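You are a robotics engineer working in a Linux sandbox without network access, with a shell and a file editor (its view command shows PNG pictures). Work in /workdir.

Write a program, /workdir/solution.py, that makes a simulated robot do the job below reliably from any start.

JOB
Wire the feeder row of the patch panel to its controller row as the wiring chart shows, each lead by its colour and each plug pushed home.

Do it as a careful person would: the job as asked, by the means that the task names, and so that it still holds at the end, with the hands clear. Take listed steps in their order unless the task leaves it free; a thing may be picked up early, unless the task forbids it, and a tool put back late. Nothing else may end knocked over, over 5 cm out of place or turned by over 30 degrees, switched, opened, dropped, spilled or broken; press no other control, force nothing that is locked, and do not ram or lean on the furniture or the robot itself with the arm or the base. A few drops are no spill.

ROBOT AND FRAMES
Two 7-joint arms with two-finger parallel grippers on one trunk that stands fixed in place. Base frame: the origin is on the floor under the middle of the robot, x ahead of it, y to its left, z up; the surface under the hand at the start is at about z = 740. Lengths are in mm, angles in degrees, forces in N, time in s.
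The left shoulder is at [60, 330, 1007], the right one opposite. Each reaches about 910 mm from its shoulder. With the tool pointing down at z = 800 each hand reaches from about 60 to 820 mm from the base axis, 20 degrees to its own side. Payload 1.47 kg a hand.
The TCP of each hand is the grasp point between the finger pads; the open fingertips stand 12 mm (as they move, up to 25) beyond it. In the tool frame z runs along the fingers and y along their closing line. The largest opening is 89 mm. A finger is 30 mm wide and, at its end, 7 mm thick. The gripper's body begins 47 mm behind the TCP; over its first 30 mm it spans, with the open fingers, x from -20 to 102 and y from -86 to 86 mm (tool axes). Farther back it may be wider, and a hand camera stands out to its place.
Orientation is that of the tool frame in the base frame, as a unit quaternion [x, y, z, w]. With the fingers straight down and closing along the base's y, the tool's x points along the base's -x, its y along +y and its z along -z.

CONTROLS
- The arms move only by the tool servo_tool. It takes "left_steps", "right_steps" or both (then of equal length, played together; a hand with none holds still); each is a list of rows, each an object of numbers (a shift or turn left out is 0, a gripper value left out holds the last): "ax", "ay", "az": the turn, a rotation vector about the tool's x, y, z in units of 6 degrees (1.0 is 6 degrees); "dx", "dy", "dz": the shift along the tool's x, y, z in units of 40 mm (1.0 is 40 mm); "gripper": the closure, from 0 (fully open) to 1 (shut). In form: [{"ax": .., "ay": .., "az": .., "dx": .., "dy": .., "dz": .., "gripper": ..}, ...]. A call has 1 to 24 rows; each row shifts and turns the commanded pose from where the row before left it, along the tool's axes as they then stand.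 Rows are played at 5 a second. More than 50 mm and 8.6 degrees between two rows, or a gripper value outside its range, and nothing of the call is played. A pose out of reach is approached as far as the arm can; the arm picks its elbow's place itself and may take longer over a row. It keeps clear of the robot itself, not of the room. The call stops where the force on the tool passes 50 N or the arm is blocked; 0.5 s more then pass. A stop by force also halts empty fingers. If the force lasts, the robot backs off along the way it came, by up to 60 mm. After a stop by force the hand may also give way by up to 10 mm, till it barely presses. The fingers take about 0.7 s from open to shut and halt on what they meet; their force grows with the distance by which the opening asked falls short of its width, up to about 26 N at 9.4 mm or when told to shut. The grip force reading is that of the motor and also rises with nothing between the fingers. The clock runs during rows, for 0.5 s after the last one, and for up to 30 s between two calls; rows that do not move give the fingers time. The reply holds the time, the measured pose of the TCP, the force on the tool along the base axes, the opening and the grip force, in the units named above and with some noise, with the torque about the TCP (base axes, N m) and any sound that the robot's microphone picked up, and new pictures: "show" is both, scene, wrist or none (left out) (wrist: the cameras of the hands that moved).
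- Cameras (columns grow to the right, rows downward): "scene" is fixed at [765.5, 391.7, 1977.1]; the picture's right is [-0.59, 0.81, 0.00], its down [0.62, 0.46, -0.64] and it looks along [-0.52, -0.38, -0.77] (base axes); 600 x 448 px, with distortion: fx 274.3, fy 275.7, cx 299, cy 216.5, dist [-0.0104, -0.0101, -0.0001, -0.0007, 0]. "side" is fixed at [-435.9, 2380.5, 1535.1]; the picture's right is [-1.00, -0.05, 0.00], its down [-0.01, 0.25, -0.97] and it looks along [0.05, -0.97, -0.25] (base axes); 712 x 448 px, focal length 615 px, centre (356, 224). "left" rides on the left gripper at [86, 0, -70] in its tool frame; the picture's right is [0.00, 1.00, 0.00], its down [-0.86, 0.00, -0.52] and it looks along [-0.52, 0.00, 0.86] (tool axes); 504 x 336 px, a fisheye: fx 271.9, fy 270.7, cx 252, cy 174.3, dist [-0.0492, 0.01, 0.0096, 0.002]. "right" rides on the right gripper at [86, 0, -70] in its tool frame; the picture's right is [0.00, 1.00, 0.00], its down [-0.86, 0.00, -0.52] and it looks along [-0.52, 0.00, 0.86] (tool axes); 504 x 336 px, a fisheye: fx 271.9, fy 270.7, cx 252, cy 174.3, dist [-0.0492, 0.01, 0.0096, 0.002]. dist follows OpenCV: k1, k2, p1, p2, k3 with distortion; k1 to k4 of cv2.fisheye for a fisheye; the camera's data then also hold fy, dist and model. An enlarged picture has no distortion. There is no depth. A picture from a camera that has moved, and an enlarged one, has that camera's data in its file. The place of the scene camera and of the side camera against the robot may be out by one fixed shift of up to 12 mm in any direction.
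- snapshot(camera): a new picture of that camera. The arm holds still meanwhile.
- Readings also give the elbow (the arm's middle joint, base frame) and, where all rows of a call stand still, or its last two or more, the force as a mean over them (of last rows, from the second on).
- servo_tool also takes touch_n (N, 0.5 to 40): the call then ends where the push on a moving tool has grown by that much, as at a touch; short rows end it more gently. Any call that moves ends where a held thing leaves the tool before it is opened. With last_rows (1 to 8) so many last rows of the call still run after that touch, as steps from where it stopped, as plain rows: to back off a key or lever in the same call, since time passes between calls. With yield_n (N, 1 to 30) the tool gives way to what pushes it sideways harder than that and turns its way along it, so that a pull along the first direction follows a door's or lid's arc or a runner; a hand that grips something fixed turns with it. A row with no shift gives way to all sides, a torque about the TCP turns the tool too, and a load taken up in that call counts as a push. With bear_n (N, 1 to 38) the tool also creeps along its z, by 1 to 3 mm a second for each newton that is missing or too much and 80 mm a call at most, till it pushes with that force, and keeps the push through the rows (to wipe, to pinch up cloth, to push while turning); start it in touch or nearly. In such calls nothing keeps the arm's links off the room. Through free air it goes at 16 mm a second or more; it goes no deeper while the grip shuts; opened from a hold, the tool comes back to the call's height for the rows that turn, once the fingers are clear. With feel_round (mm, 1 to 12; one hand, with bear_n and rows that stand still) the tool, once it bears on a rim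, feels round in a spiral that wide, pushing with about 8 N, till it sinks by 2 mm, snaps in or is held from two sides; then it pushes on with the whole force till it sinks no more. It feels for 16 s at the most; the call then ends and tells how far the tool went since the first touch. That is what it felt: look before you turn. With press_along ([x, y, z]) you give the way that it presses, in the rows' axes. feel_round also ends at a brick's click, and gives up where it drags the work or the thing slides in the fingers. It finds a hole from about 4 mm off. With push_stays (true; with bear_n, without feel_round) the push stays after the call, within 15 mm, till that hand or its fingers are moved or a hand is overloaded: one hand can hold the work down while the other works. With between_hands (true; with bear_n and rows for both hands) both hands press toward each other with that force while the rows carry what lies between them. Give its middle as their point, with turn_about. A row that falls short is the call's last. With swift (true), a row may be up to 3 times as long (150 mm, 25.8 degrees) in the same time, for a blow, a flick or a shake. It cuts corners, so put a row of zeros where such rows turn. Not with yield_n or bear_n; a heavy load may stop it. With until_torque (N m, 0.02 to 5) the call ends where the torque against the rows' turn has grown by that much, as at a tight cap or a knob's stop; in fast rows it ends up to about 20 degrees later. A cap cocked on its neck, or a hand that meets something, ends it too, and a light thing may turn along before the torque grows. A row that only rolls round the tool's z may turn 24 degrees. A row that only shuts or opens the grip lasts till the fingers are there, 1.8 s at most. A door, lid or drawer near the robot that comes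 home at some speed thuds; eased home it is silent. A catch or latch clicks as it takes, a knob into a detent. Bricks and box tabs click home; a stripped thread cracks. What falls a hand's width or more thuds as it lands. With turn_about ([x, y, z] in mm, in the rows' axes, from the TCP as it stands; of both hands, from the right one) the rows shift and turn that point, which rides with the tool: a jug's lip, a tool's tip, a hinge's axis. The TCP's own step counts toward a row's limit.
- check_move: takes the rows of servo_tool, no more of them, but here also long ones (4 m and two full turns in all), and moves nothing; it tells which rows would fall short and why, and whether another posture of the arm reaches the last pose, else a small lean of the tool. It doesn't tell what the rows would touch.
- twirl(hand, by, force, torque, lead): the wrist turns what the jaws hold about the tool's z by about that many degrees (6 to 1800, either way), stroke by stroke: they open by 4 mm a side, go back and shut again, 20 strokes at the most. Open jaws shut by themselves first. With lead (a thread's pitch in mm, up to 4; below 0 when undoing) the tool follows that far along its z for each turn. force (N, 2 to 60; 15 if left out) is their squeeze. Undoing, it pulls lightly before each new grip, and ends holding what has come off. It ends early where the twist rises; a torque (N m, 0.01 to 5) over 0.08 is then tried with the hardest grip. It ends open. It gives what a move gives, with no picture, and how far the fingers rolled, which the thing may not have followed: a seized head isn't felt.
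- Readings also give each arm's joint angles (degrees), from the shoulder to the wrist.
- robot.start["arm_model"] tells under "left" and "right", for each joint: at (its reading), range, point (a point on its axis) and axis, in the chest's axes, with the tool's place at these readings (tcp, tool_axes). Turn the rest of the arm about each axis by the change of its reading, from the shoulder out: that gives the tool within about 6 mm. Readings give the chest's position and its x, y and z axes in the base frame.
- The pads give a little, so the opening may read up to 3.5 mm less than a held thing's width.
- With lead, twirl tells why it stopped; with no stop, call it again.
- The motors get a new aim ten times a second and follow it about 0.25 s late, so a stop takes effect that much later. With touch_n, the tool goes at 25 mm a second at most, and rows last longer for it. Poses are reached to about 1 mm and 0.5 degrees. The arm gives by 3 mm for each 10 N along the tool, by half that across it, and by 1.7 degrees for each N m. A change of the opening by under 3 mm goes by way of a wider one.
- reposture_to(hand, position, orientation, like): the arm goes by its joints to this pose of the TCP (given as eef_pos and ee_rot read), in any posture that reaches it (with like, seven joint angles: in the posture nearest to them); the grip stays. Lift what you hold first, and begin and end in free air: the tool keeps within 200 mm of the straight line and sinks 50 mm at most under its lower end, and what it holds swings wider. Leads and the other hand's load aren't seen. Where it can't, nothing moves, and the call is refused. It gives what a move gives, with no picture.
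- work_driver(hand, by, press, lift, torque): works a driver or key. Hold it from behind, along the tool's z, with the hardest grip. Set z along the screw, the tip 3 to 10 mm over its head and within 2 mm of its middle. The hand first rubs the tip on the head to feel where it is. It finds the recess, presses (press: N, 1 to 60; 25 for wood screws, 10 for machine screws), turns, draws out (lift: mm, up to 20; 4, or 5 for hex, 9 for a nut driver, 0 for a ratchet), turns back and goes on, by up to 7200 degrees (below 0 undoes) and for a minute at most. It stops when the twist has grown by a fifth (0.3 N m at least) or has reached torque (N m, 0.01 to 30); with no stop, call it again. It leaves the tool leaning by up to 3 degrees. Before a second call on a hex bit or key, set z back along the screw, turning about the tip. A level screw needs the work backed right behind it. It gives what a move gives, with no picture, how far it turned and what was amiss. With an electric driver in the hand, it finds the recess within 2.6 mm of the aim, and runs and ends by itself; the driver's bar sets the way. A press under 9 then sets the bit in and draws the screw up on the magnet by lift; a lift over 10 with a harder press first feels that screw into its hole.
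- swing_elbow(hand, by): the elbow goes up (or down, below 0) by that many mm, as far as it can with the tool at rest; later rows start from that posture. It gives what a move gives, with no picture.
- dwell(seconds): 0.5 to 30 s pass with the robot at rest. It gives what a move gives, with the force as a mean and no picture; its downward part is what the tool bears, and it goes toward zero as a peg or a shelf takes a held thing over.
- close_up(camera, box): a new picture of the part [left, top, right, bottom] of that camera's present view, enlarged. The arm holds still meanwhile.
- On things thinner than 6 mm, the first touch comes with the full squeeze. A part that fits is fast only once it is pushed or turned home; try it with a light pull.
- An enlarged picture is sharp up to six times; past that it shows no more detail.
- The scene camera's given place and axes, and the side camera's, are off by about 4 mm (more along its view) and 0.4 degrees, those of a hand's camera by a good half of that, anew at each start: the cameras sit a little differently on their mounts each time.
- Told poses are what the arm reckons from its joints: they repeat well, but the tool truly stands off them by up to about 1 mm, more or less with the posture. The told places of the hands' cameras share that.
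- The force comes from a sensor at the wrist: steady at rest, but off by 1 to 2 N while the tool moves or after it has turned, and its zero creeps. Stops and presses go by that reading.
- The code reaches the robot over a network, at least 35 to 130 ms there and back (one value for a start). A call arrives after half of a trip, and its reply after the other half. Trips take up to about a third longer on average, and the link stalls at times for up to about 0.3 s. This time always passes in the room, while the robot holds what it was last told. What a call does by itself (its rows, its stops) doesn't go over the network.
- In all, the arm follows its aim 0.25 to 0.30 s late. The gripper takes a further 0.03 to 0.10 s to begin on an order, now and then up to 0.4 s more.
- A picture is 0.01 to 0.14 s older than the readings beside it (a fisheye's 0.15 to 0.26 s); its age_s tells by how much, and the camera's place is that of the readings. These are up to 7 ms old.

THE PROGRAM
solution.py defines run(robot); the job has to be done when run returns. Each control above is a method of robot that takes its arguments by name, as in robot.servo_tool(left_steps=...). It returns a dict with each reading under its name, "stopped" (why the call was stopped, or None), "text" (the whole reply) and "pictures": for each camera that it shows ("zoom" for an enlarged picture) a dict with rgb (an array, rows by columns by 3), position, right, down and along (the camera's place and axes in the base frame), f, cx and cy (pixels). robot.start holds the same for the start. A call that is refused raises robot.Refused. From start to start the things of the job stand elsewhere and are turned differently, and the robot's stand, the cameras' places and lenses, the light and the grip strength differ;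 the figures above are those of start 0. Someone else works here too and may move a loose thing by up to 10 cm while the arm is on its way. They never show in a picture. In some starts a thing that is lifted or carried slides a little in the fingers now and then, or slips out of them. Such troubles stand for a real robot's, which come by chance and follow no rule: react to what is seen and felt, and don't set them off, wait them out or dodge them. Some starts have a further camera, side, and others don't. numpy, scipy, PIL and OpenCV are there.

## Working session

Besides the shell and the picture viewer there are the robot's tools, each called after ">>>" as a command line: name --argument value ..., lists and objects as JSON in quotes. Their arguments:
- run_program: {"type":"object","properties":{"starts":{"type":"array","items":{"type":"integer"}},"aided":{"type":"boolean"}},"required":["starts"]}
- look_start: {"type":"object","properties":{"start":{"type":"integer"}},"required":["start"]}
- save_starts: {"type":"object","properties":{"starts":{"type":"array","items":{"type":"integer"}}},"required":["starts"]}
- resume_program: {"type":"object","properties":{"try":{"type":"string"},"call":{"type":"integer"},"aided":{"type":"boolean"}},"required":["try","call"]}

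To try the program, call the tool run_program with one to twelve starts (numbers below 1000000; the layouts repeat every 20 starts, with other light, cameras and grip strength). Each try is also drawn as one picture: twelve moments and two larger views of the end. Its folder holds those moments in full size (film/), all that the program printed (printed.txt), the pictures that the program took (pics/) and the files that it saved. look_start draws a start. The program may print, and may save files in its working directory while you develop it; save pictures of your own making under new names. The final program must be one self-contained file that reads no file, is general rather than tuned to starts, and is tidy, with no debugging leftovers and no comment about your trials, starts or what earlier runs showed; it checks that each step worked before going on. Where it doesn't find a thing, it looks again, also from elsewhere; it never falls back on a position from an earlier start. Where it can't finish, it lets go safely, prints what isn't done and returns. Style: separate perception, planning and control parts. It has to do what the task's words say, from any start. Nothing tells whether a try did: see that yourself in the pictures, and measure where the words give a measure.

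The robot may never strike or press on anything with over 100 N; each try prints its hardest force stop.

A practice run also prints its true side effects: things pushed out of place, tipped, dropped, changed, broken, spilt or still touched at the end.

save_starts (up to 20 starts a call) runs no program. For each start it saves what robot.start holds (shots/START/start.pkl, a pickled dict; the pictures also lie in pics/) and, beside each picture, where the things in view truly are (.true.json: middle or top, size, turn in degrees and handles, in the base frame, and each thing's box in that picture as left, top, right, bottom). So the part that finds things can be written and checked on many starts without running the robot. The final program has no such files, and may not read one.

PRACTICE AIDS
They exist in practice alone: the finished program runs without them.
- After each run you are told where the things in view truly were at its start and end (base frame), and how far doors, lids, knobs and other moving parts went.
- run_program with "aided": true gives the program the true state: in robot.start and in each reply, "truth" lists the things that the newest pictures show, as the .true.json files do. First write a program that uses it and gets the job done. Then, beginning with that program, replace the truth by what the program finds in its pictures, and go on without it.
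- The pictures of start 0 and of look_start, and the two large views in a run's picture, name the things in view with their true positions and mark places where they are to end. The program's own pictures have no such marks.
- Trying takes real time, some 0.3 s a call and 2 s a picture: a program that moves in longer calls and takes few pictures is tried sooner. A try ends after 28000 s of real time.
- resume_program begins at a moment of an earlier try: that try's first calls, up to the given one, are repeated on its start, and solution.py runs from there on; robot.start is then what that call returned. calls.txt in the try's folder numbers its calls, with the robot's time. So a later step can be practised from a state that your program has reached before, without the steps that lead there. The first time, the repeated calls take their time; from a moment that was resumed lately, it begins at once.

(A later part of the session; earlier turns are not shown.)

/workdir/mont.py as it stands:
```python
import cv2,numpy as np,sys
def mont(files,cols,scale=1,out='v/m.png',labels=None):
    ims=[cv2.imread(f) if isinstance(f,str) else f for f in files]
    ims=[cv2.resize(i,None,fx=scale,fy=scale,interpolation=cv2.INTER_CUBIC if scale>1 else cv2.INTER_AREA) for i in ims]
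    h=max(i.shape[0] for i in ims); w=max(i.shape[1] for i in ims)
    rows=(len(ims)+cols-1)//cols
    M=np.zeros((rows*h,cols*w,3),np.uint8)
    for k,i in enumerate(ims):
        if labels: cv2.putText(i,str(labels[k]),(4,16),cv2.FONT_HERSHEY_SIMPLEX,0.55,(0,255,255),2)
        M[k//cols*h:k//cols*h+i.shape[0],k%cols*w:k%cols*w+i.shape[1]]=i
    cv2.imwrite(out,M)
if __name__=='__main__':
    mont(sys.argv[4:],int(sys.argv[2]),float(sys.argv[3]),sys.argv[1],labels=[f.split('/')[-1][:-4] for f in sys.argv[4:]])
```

View /workdir/v/a.png

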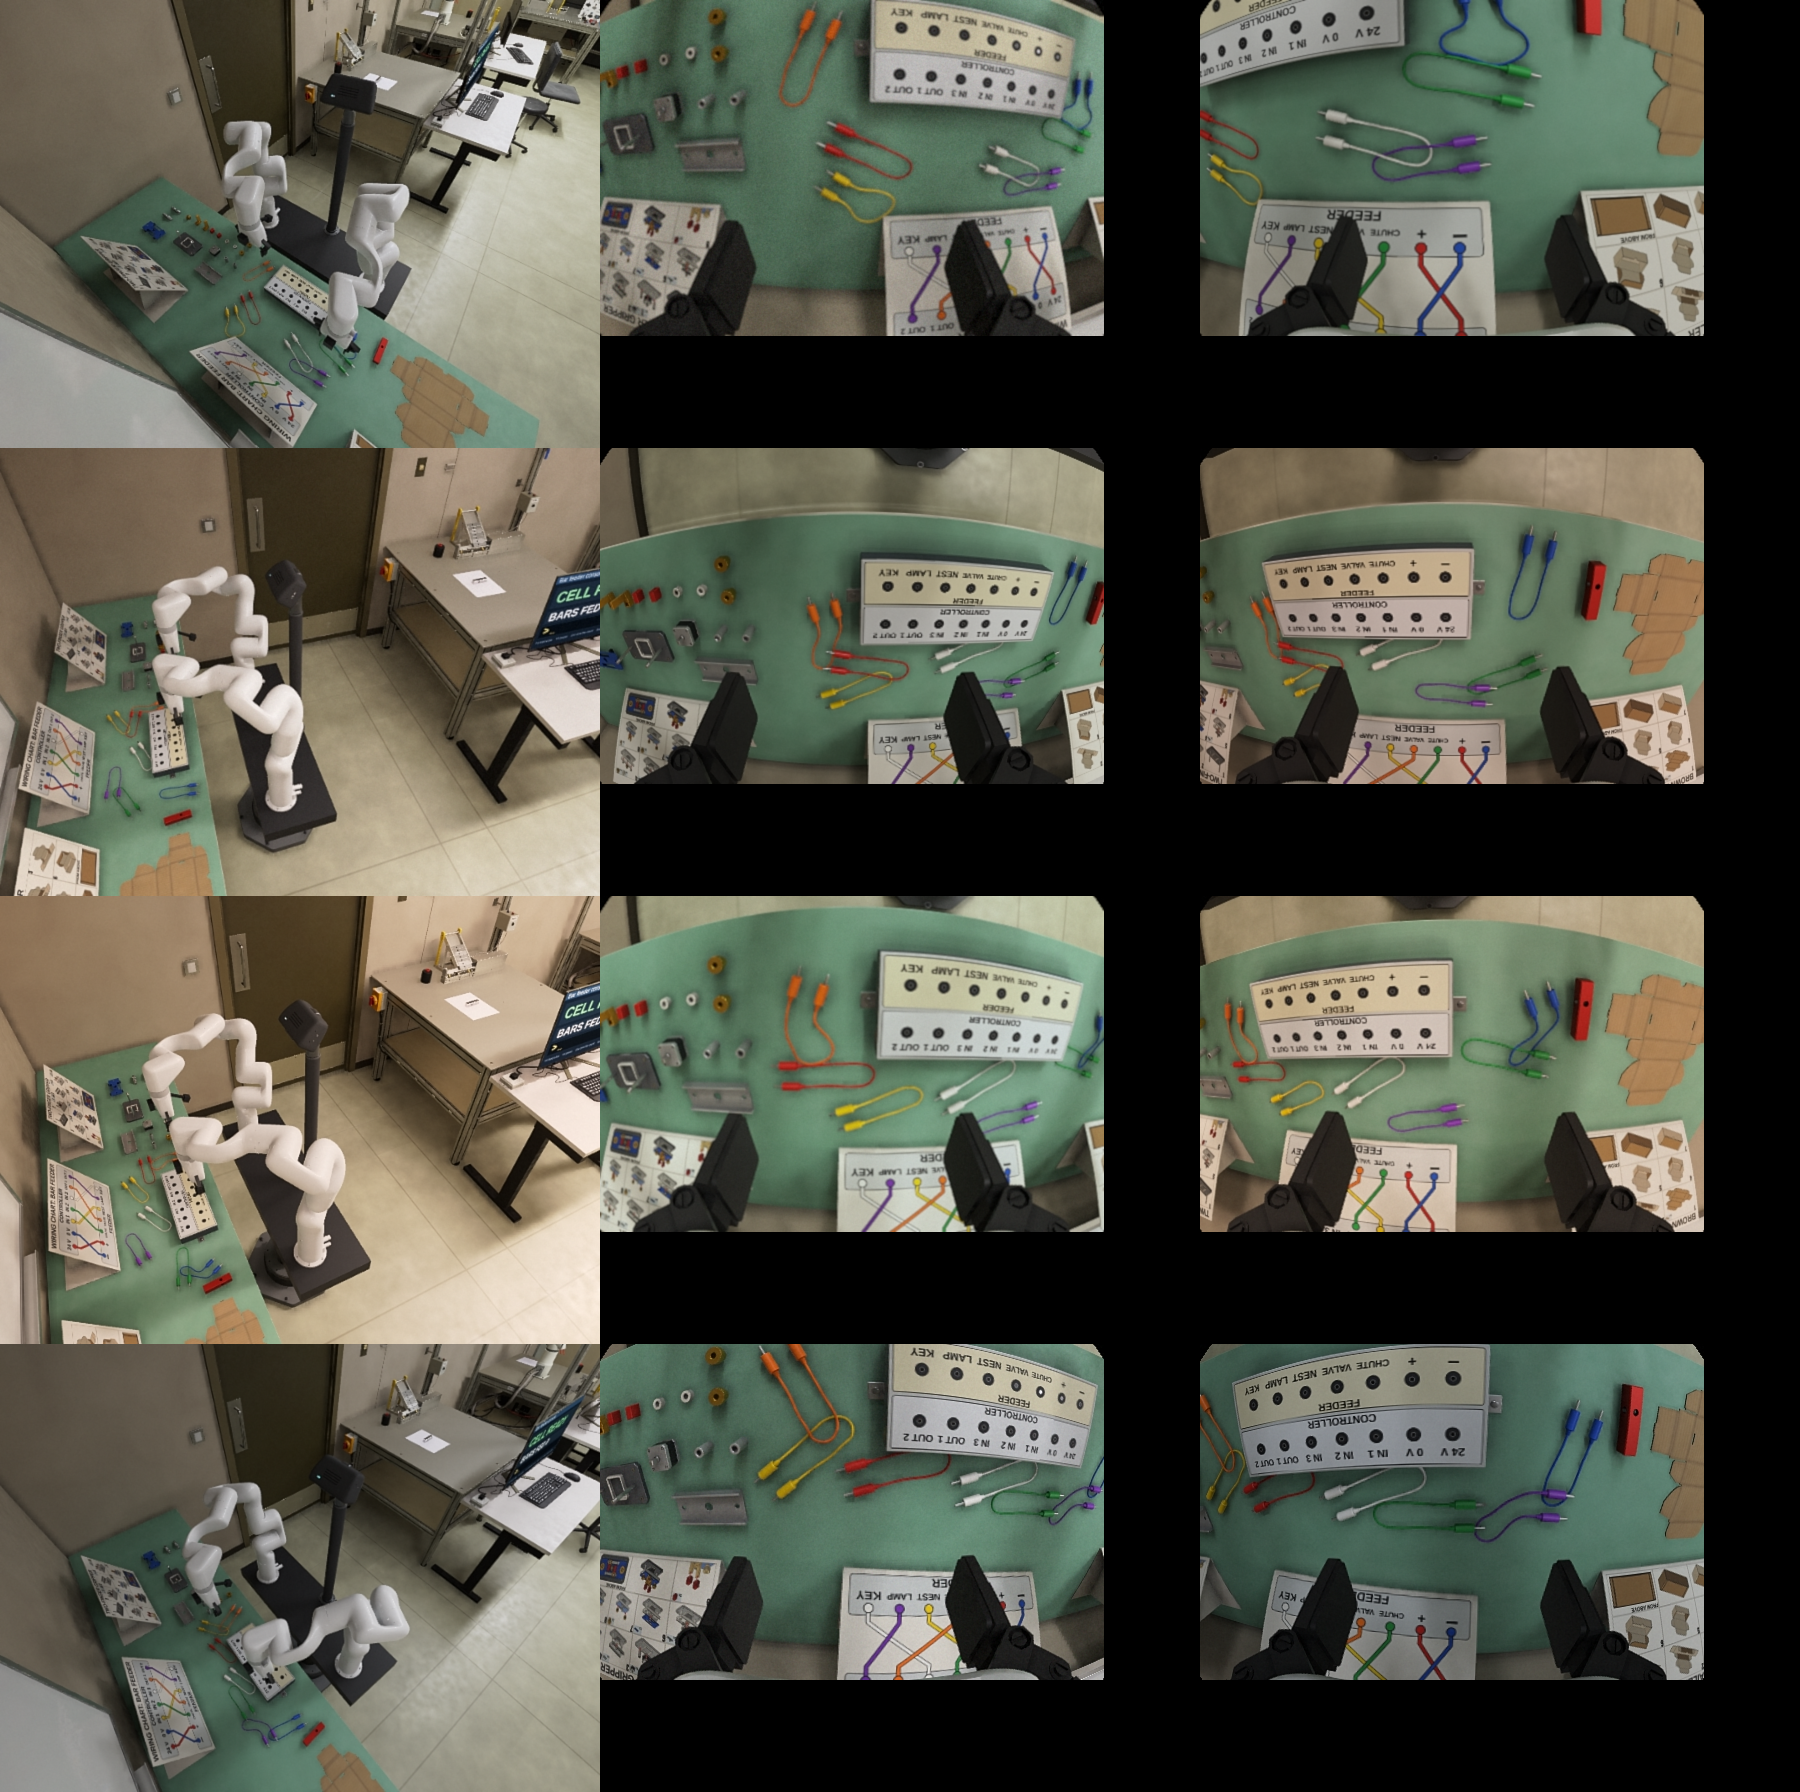

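View /workdir/v/c.png

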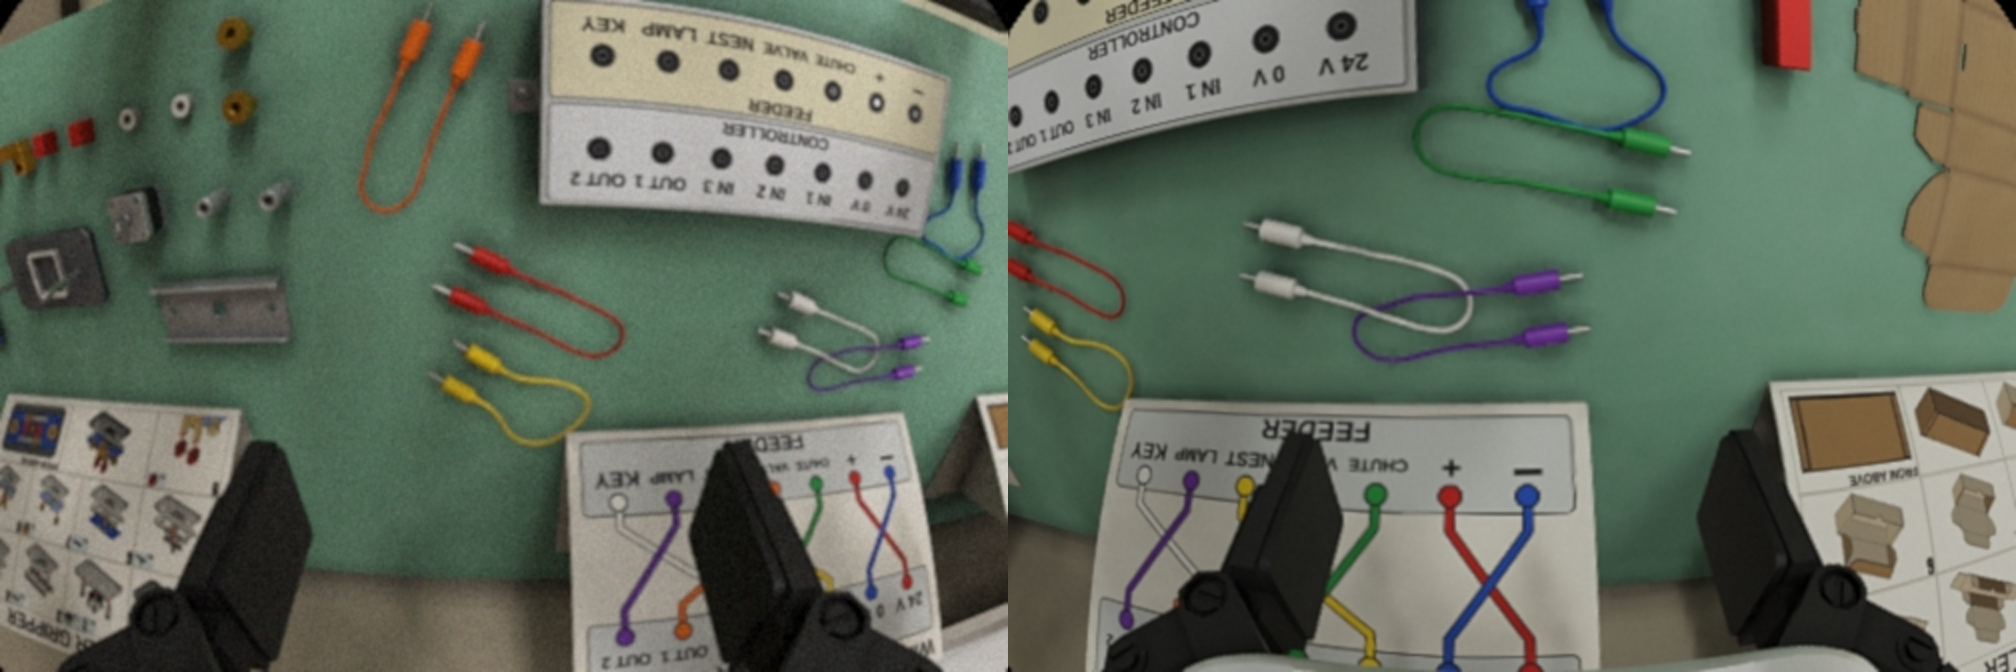

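```bash
cd /workdir; python3 -c "
from mont import *
mont([f'shots/{s}/pics/000_{c}.png' for s in range(4,12) for c in ('right','left')],4,1,'v/a.png',[s for s in range(4,12) for c in (0,1)])
mont([f'shots/{s}/pics/000_{c}.png' for s in range(12,20) for c in ('right','left')],4,1,'v/b.png',[s for s in range(12,20) for c in (0,1)])
mont([f'shots/{s}/pics/000_scene.png' for s in range(4,20)],4,0.85,'v/c.png',list(range(4,20)))
"
python3 - <<'E'
import pickle,json,glob
import numpy as np
for s in range(20):
    d=pickle.load(open(f'/workdir/shots/{s}/start.pkl','rb'))
    print(s,d['left_eef_pos'],d['left_ee_rot'],d['right_eef_pos'],d['right_ee_rot'],d['chest position'],list(d['pictures']),d['pictures']['scene']['position'],d['pictures']['left']['f'],d['pictures']['right']['f'],d['pictures']['scene']['f'])
names=set()
for f in glob.glob('/workdir/shots/*/pics/*.true.json'):
    for t in json.load(open(f))['things']: names.add(t['name'])
print(names)
E
```

```text
0 [470.3, 335.4, 994.1] [0.001, 1.0, 0.0, -0.001] [380.9, -90.5, 1076.6] [0.0, 1.0, 0.0, 0.0] [0.1, -0.0, 1006.9] ['scene', 'right', 'left', 'side'] [ 765.5  391.7 1977.1] 271.9 271.9 274.3
1 [387.8, 52.0, 1066.5] [-0.001, 1.0, 0.0, -0.002] [369.2, -279.1, 1078.3] [0.0, 1.0, 0.0, 0.0] [0.0, -0.0, 1006.8] ['scene', 'right', 'left', 'side'] [ 267.7 1207.4 2311.6] 271.9 271.9 420.9
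2 [382.5, 83.6, 1081.1] [0.0, 1.0, 0.0, 0.0] [401.6, -300.4, 1040.7] [-0.001, 1.0, -0.001, -0.001] [-0.1, 0.1, 1007.0] ['scene', 'right', 'left', 'side'] [ 447.2 1061.4 2284.8] 271.9 271.9 429.3
3 [420.8, 192.4, 1014.1] [0.0, 1.0, 0.0, 0.0] [435.3, -156.8, 1032.3] [-0.001, 1.0, 0.0, 0.0] [-0.1, 0.0, 1007.0] ['scene', 'right', 'left', 'side'] [ 551.7  581.6 2153.2] 271.9 271.9 301.3
4 [362.8, 146.1, 1092.1] [0.001, 1.0, 0.0, 0.0] [418.0, -199.0, 1072.2] [0.0, 1.0, 0.0, 0.0] [-0.1, 0.1, 1007.0] ['scene', 'right', 'left', 'side'] [ 687.3  589.  2035.8] 271.9 271.9 295.1
5 [393.4, 243.6, 1100.3] [0.001, 1.0, 0.001, -0.001] [445.8, -124.2, 1036.8] [0.0, 1.0, 0.0, 0.0] [-0.1, -0.0, 1007.0] ['scene', 'right', 'left', 'side'] [ 757.9  928.2 2168. ] 271.9 271.9 376.8
6 [442.6, 136.3, 999.5] [-0.001, 1.0, 0.0, 0.001] [416.0, -202.7, 1016.9] [0.0, 1.0, 0.0, 0.0] [-0.0, -0.2, 1007.1] ['scene', 'right', 'left', 'side'] [-120.1 1850.9 1270.4] 271.9 271.9 415.1
7 [423.0, 186.9, 1036.6] [0.0, 1.0, 0.001, 0.001] [383.7, -78.4, 1066.2] [0.0, 1.0, 0.0, 0.0] [-0.2, 0.0, 1007.1] ['scene', 'right', 'left', 'side'] [ 650.2  712.6 1974.8] 271.9 271.9 314.5
8 [387.3, 254.3, 1082.1] [-0.001, 1.0, 0.0, 0.003] [456.5, -76.4, 1002.7] [0.0, 1.0, 0.0, 0.0] [0.1, -0.2, 1007.0] ['scene', 'right', 'left', 'side'] [ 546.5  694.5 2015.2] 271.9 271.9 295.4
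9 [400.3, 232.1, 1042.2] [0.0, 1.0, 0.0, 0.0] [441.1, -139.8, 1060.1] [0.0, 1.0, 0.001, 0.0] [0.3, -0.1, 1007.0] ['scene', 'right', 'left', 'side'] [  74.3 2101.9 1866.8] 271.9 271.9 485.9
10 [445.4, 125.6, 1026.7] [0.0, 1.0, 0.0, 0.0] [434.0, -160.9, 1017.7] [0.0, 1.0, 0.0, 0.0] [0.2, -0.0, 1007.0] ['scene', 'right', 'left', 'side'] [-191.2 1864.  1371.7] 271.9 271.9 414.6
11 [434.0, 160.4, 1002.5] [-0.001, 1.0, 0.0, 0.0] [404.3, -225.3, 1044.8] [0.0, 1.0, 0.0, 0.001] [0.0, 0.1, 1007.0] ['scene', 'right', 'left', 'side'] [ 747.2  877.1 2292.8] 271.9 271.9 372.4
12 [437.3, 152.0, 995.7] [-0.001, 1.0, 0.0, 0.0] [430.5, -289.3, 1098.2] [-0.001, 1.0, 0.0, 0.0] [0.1, 0.0, 1006.9] ['scene', 'right', 'left', 'side'] [ 463.7  963.6 1552.7] 271.9 271.9 375.4
13 [384.0, 77.1, 1093.3] [-0.001, 1.0, 0.0, 0.0] [388.9, -250.3, 1066.8] [0.0, 1.0, 0.0, 0.0] [0.0, 0.1, 1006.9] ['scene', 'right', 'left', 'side'] [-132.  1638.6 1802.9] 271.9 271.9 390.9
14 [425.1, 183.3, 1078.7] [-0.001, 1.0, 0.0, 0.001] [409.2, -215.9, 1096.6] [0.0, 1.0, 0.0, 0.0] [0.1, -0.2, 1007.1] ['scene', 'right', 'left', 'side'] [ 526.2 1054.1 1470.6] 271.9 271.9 385.1
15 [344.6, 611.5, 1078.9] [0.0, 1.0, 0.0, 0.0] [440.0, -143.2, 1063.4] [0.0, 1.0, 0.001, 0.001] [0.1, 0.1, 1006.9] ['scene', 'right', 'left', 'side'] [ 348.9  977.3 2275.8] 271.9 271.9 378.0
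16 [436.5, 153.6, 1003.2] [-0.001, 1.0, 0.0, 0.0] [411.0, -212.2, 1087.2] [-0.001, 1.0, 0.0, 0.0] [-0.1, 0.1, 1007.0] ['scene', 'right', 'left', 'side'] [ 794.8  814.6 2188. ] 271.9 271.9 366.9
17 [402.6, 228.0, 1075.9] [0.0, 1.0, 0.0, 0.0] [425.5, -182.0, 1056.0] [0.0, 1.0, 0.0, 0.001] [-0.0, 0.1, 1007.1] ['scene', 'right', 'left', 'side'] [ 598.6 1711.  2056.2] 271.9 271.9 555.5
18 [421.0, 191.7, 1067.2] [0.0, 1.0, 0.0, 0.0] [356.3, -164.0, 1091.2] [0.002, 1.0, 0.0, 0.0] [-0.0, -0.0, 1006.9] ['scene', 'right', 'left', 'side'] [-249.4 1813.4 1644.9] 271.9 271.9 416.4
19 [460.0, 51.8, 999.2] [-0.003, 1.0, 0.0, 0.0] [413.2, -338.2, 1018.4] [-0.001, 1.0, 0.001, 0.0] [-0.1, -0.1, 1007.2] ['scene', 'right', 'left', 'side'] [ 610.6 1414.2 2319.6] 271.9 271.9 564.6
{'blue lead', 'blue plug', 'yellow plug', 'red lead', 'green plug', 'white plug', 'yellow lead', 'white lead', 'orange lead', 'green lead', 'red plug'}
```

View /workdir/v/a.png

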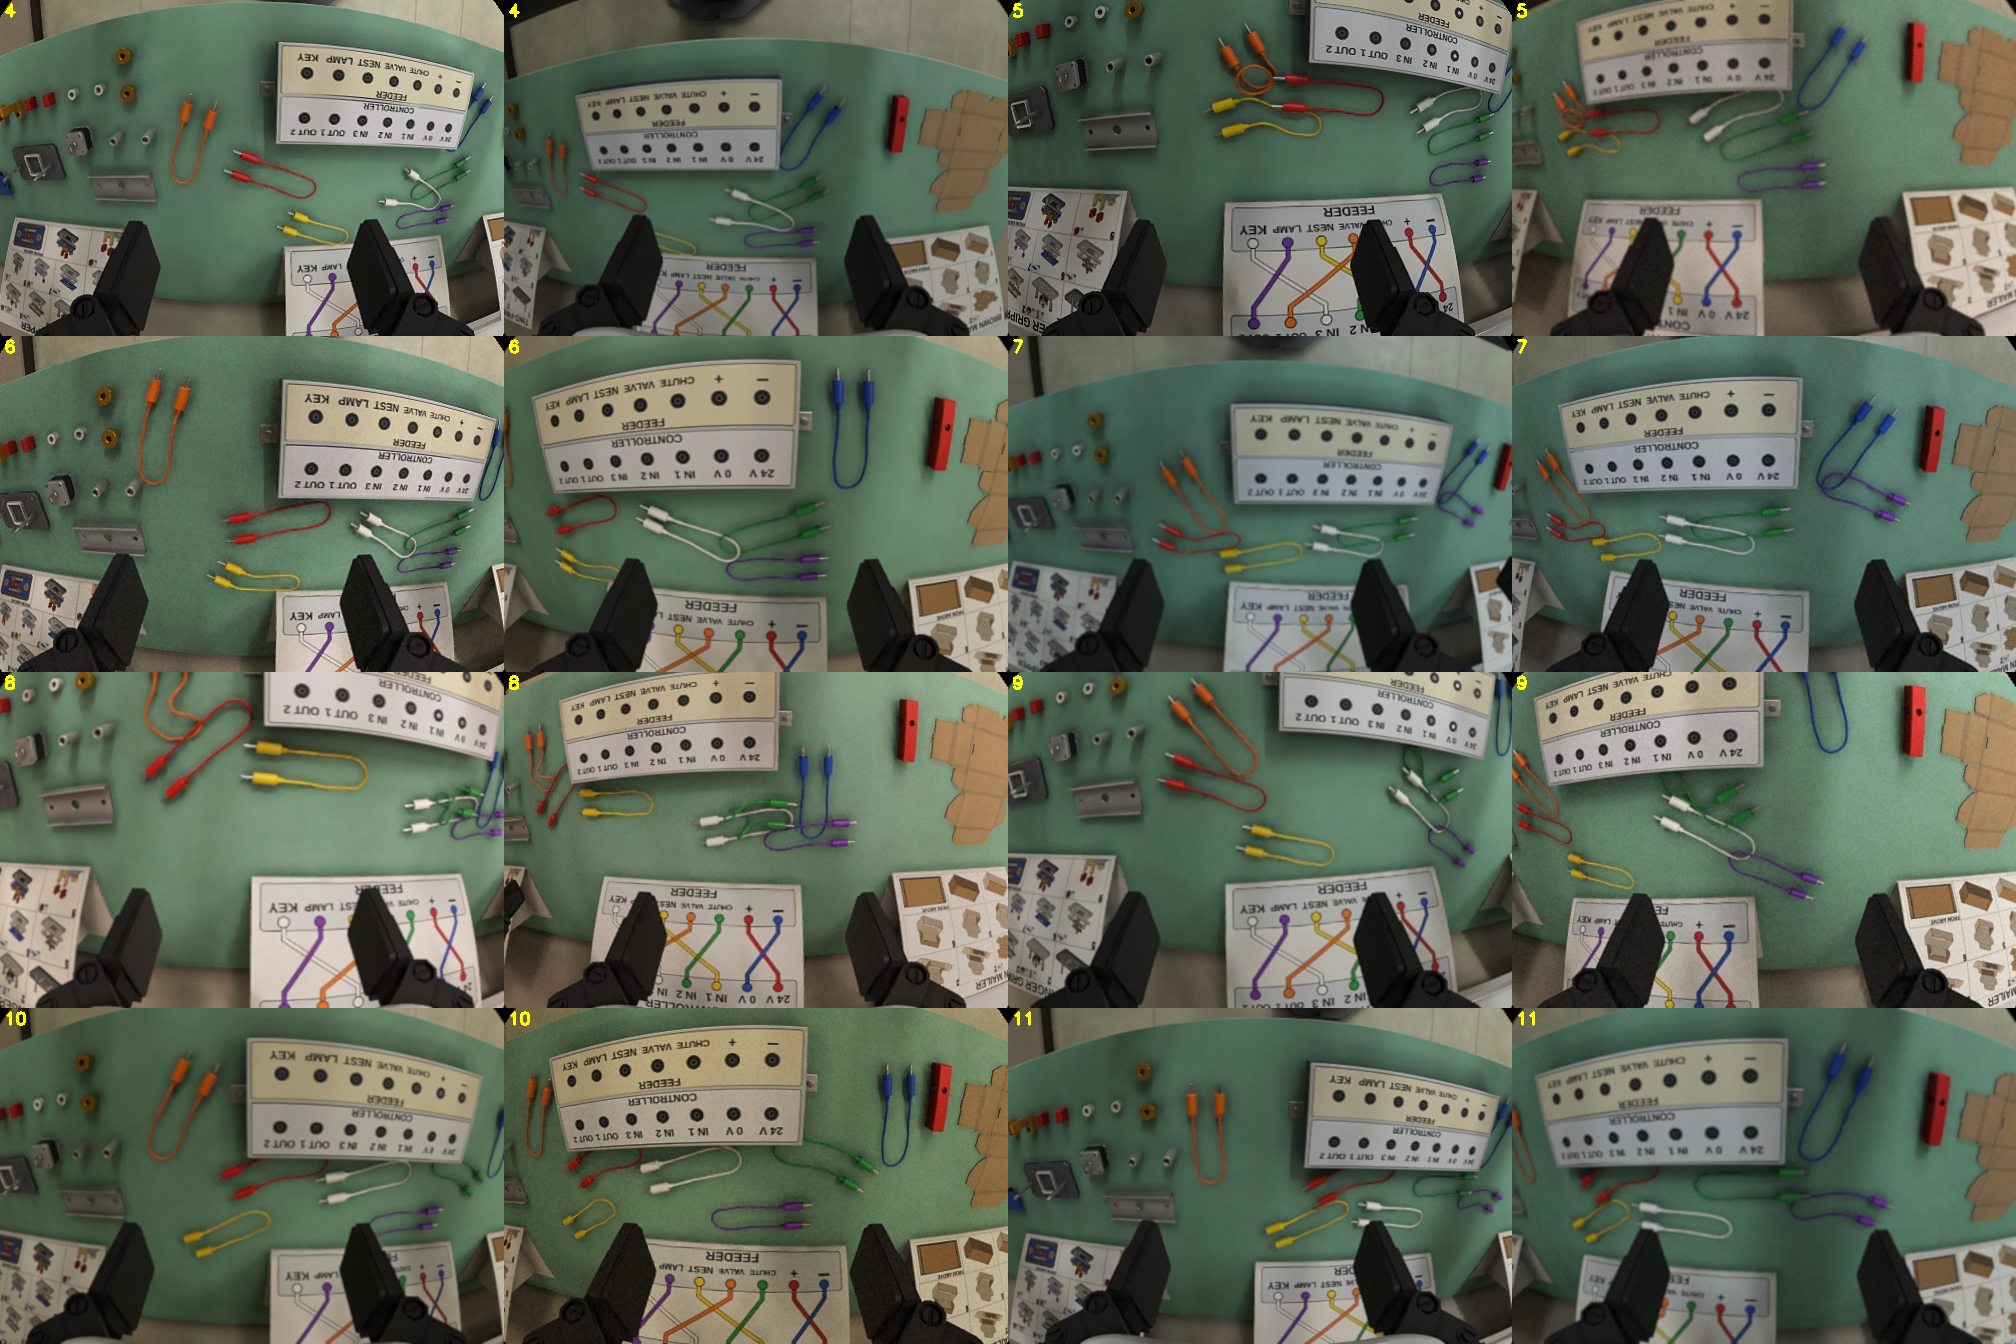

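View /workdir/v/b.png

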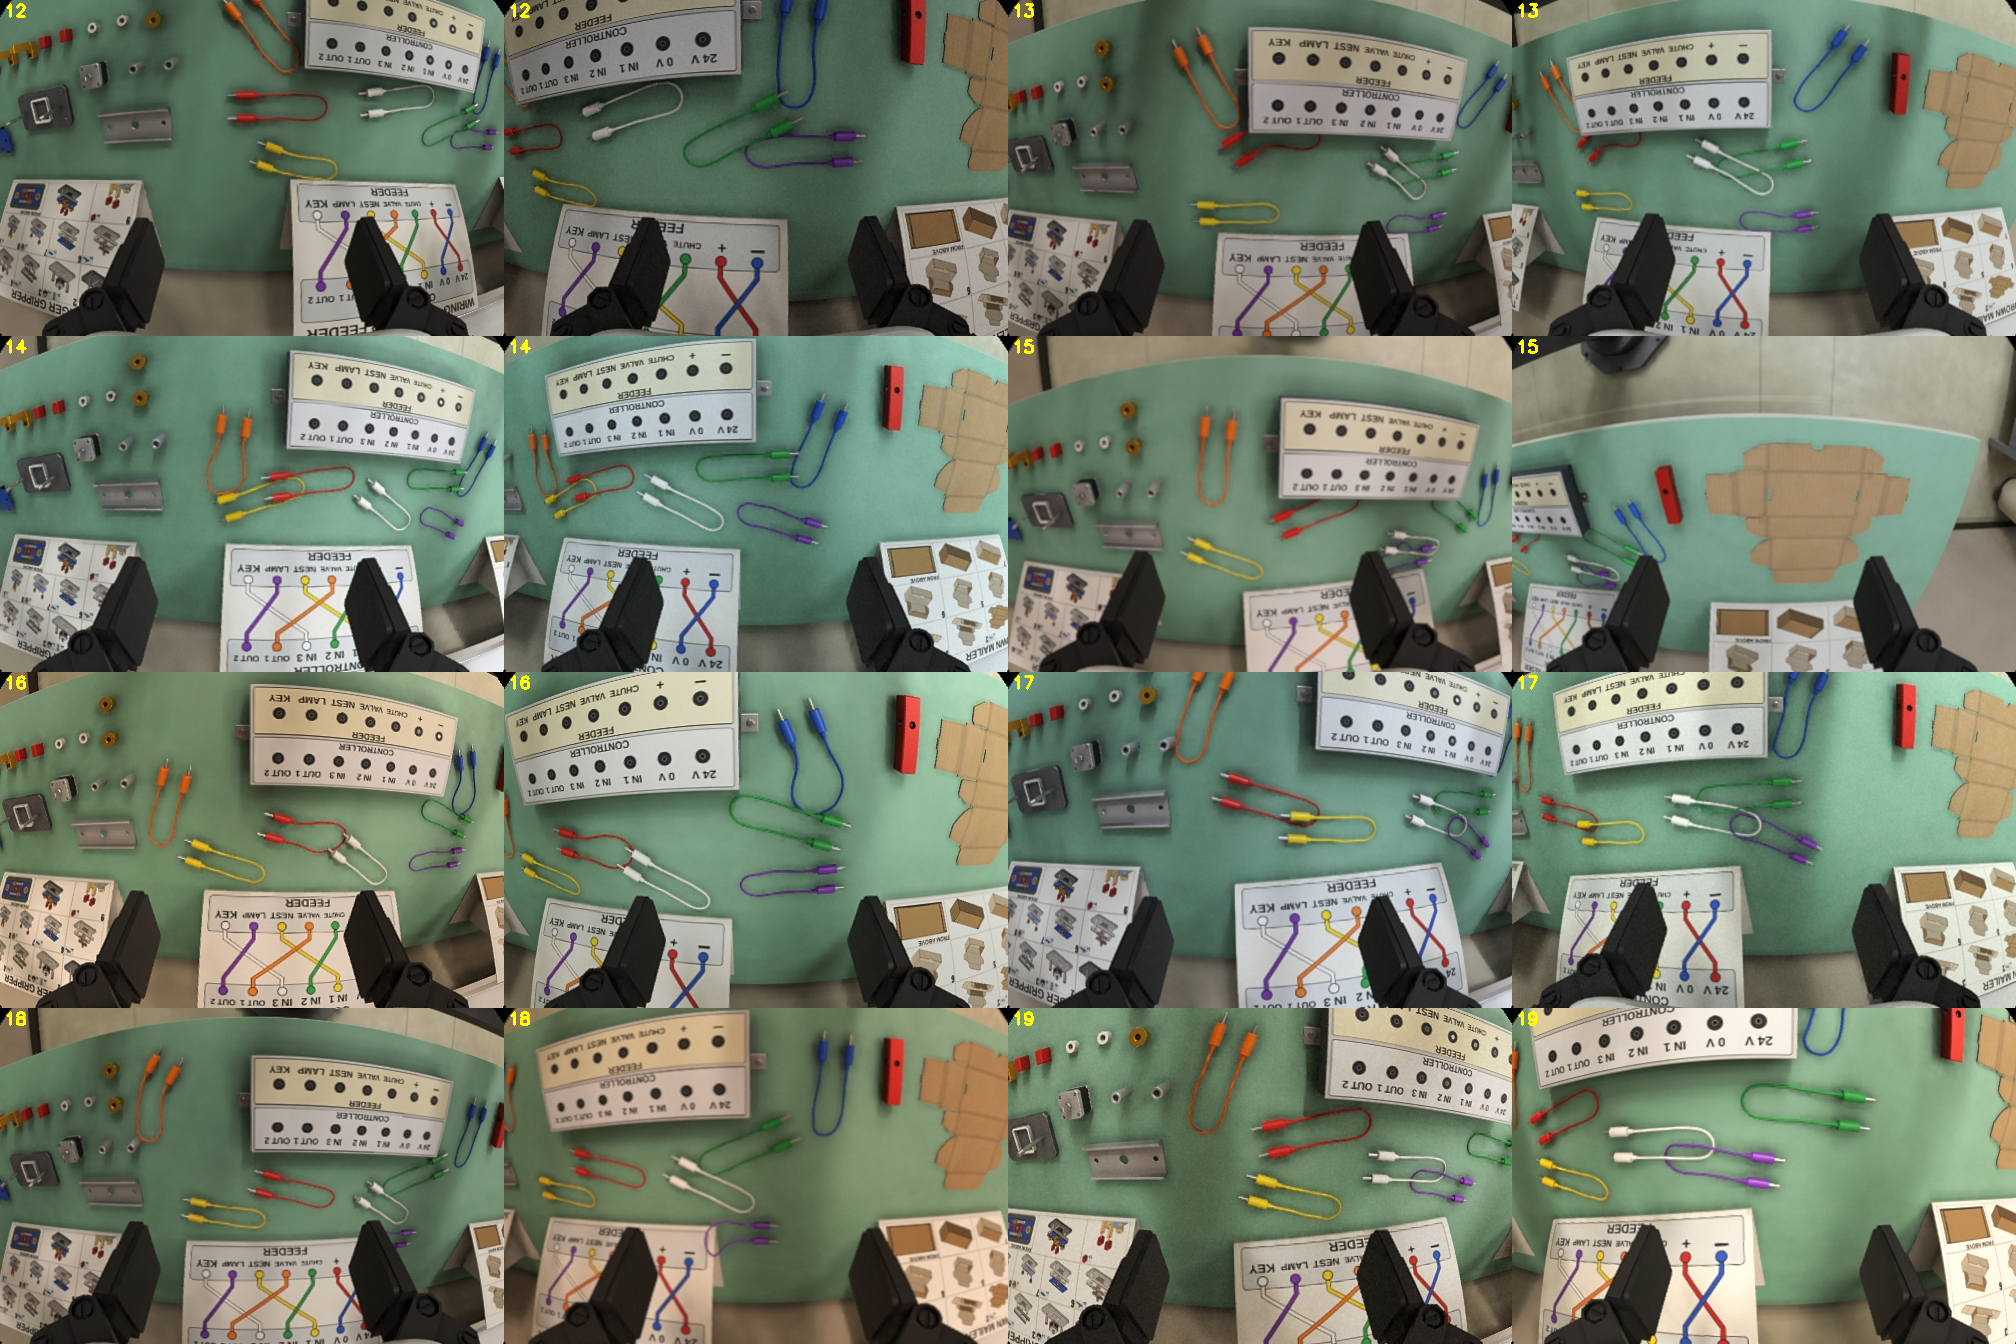

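View /workdir/v/c.png

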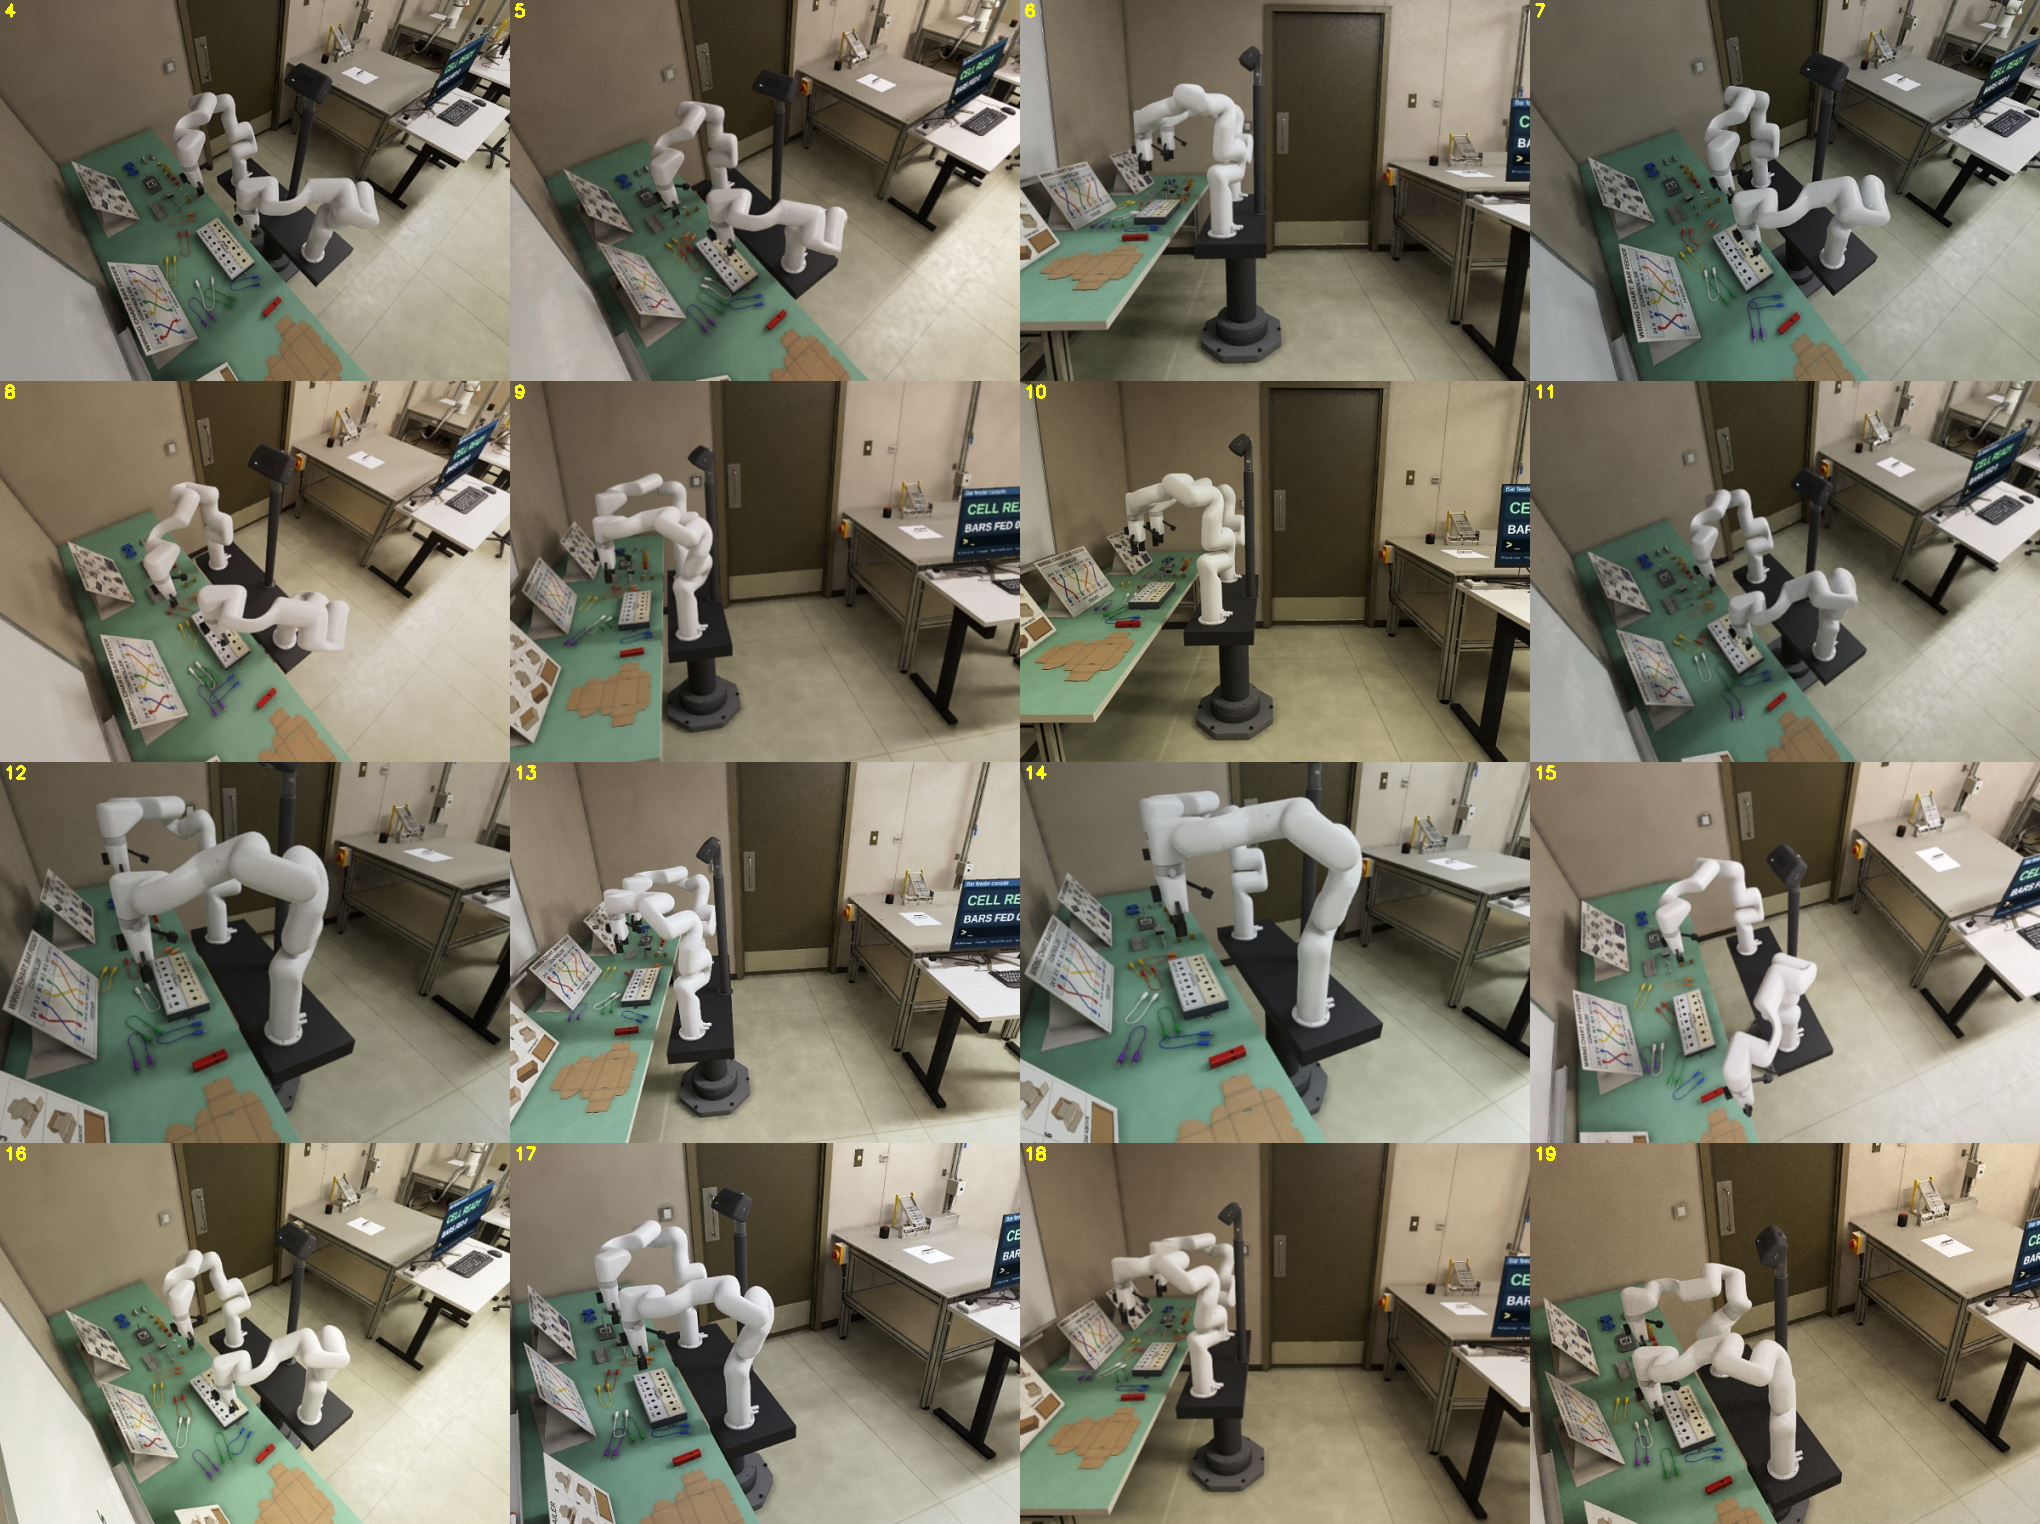

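```bash
cd /workdir; cat > lib0.py <<'E'
import numpy as np, cv2, time, os, pickle
from scipy.spatial.transform import Rotation as Rot
DOWN=np.array([[-1.,0,0],[0,1,0],[0,0,-1]])
def unit(v): v=np.asarray(v,float); return v/np.linalg.norm(v)
def rot(axis,deg): return Rot.from_rotvec(unit(axis)*np.radians(deg)).as_matrix()
class Rig:
    def __init__(s,robot):
        s.r=robot; s.last=robot.start; s.n=0
    def pose(s,h):
        return np.array(s.last[h+'_eef_pos'],float),Rot.from_quat(s.last[h+'_ee_rot']).as_matrix()
    def rows(s,p0,R0,p1,R1,step=40,turn=8,grip=None,n=None):
        rv=Rot.from_matrix(R0.T@R1).as_rotvec()
        n=n or max(1,int(np.ceil(max(np.linalg.norm(p1-p0)/step,np.degrees(np.linalg.norm(rv))/turn))))
        out=[]
        for i in range(n):
            R=R0@Rot.from_rotvec(rv*i/n).as_matrix()
            d=R.T@(p1-p0)/n/40; a=np.degrees(rv)/n/6
            r=dict(dx=d[0],dy=d[1],dz=d[2],ax=a[0],ay=a[1],az=a[2])
            r={k:float(v) for k,v in r.items()}
            if grip is not None: r['gripper']=float(grip)
            out.append(r)
        return out
    def play(s,h,rows,**kw):
        for i in range(0,len(rows),24):
            t=time.time()
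            s.last=s.r.servo_tool(**{h+'_steps':rows[i:i+24]},**kw)
            l=s.last
            print(f"[{h} n={len(rows[i:i+24])} t={l['time']} real={time.time()-t:.1f}] pos={l[h+'_eef_pos']} F={l[h+'_wrist_force']} T={l[h+'_ft_torque']} op={l[h+'_opening']} g={l[h+'_grasp_force']} J={l[h+'_joint angles']} stop={l['stopped']}")
            extra=[x for x in l['text'].split('\n') if not x.startswith(('left_','right_','time','chest'))]
            if extra: print('    ',extra)
            if s.last['stopped']: break
        return s.last
    def go(s,h,p,R=None,step=40,turn=8,grip=None,**kw):
        p0,R0=s.pose(h); R=R0 if R is None else R; p=np.array(p,float)
        s.play(h,s.rows(p0,R0,p,R,step,turn,grip),**kw)
        p1,R1=s.pose(h)
        print('     err',np.round(p1-p,1),round(np.degrees(Rot.from_matrix(R.T@R1).magnitude()),2))
    def grip(s,h,g): return s.play(h,[{'gripper':float(g)}])
    def snap(s,c):
        t=time.time(); r=s.r.snapshot(camera=c); print('snap',c,round(time.time()-t,1)); return r['pictures'][c]
    def zoom(s,c,box):
        t=time.time(); r=s.r.close_up(camera=c,box=[int(b) for b in box]); print('zoom',c,round(time.time()-t,1)); return r['pictures']['zoom']
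def project(pic,P):
    P=np.asarray(P,float); d=P-np.asarray(pic['position'])
    x=d@np.asarray(pic['right']); y=d@np.asarray(pic['down']); z=d@np.asarray(pic['along'])
    fy=pic.get('fy',pic['f'])
    if pic.get('model')=='fisheye':
        r=np.hypot(x,y)+1e-9; th=np.arctan2(r,z); k=pic['dist']
        td=th*(1+k[0]*th**2+k[1]*th**4+k[2]*th**6+k[3]*th**8)
        u,v=x/r*td,y/r*td
    else:
        u,v=x/z,y/z
        if pic.get('model')=='radial':
            k1,k2,p1,p2,k3=pic['dist']; r2=u*u+v*v; g=1+k1*r2+k2*r2**2+k3*r2**3
            u,v=u*g+2*p1*u*v+p2*(r2+2*u*u), v*g+p1*(r2+2*v*v)+2*p2*u*v
    return np.stack([pic['cx']+pic['f']*u,pic['cy']+fy*v],-1)
def zoom_at(g,c,pic,P,half):
    u,v=project(pic,P); H,W=pic['rgb'].shape[:2]; hv=half*H/W
    u=np.clip(u,half,W-half); v=np.clip(v,hv,H-hv)
    return g.zoom(c,[u-half,v-hv,u+half,v+hv])
E
cat > body.py <<'E'
def run(robot):
    print(os.getcwd(), os.listdir('.'))
    g=Rig(robot)
    g.go('right',[380,-250,1000],DOWN)
    g.go('left',[350,130,950],DOWN)
    print(g.last['text'])
    pic=g.snap('left')
    z=zoom_at(g,'left',pic,[340,130,785],60)
    print({k:(v if k!='rgb' else v.shape) for k,v in z.items()})
    z=zoom_at(g,'left',pic,[340,130,785],200)
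    print({k:(v if k!='rgb' else v.shape) for k,v in z.items()})
    g.go('left',[500,170,850],DOWN)
    pic=g.snap('left')
    zoom_at(g,'left',pic,[505,172,747],70)
    g.grip('left',1)
    g.snap('left')
    zoom_at(g,'side',robot.start['pictures']['side'],[480,170,900],60)
    g.go('left',[500,150,1000],rot([0,1,0],-10)@DOWN,grip=0)
    g.snap('left')
    g.go('left',[420,150,1050],rot([0,1,0],-30)@DOWN,grip=0)
    g.snap('left')
    print(robot.check_move(left_steps=[{'az':10.}])['text'])
    print(robot.check_move(left_steps=[{'az':-10.}]))
E
cat lib0.py body.py > solution.py
```

```text
(no output)
```

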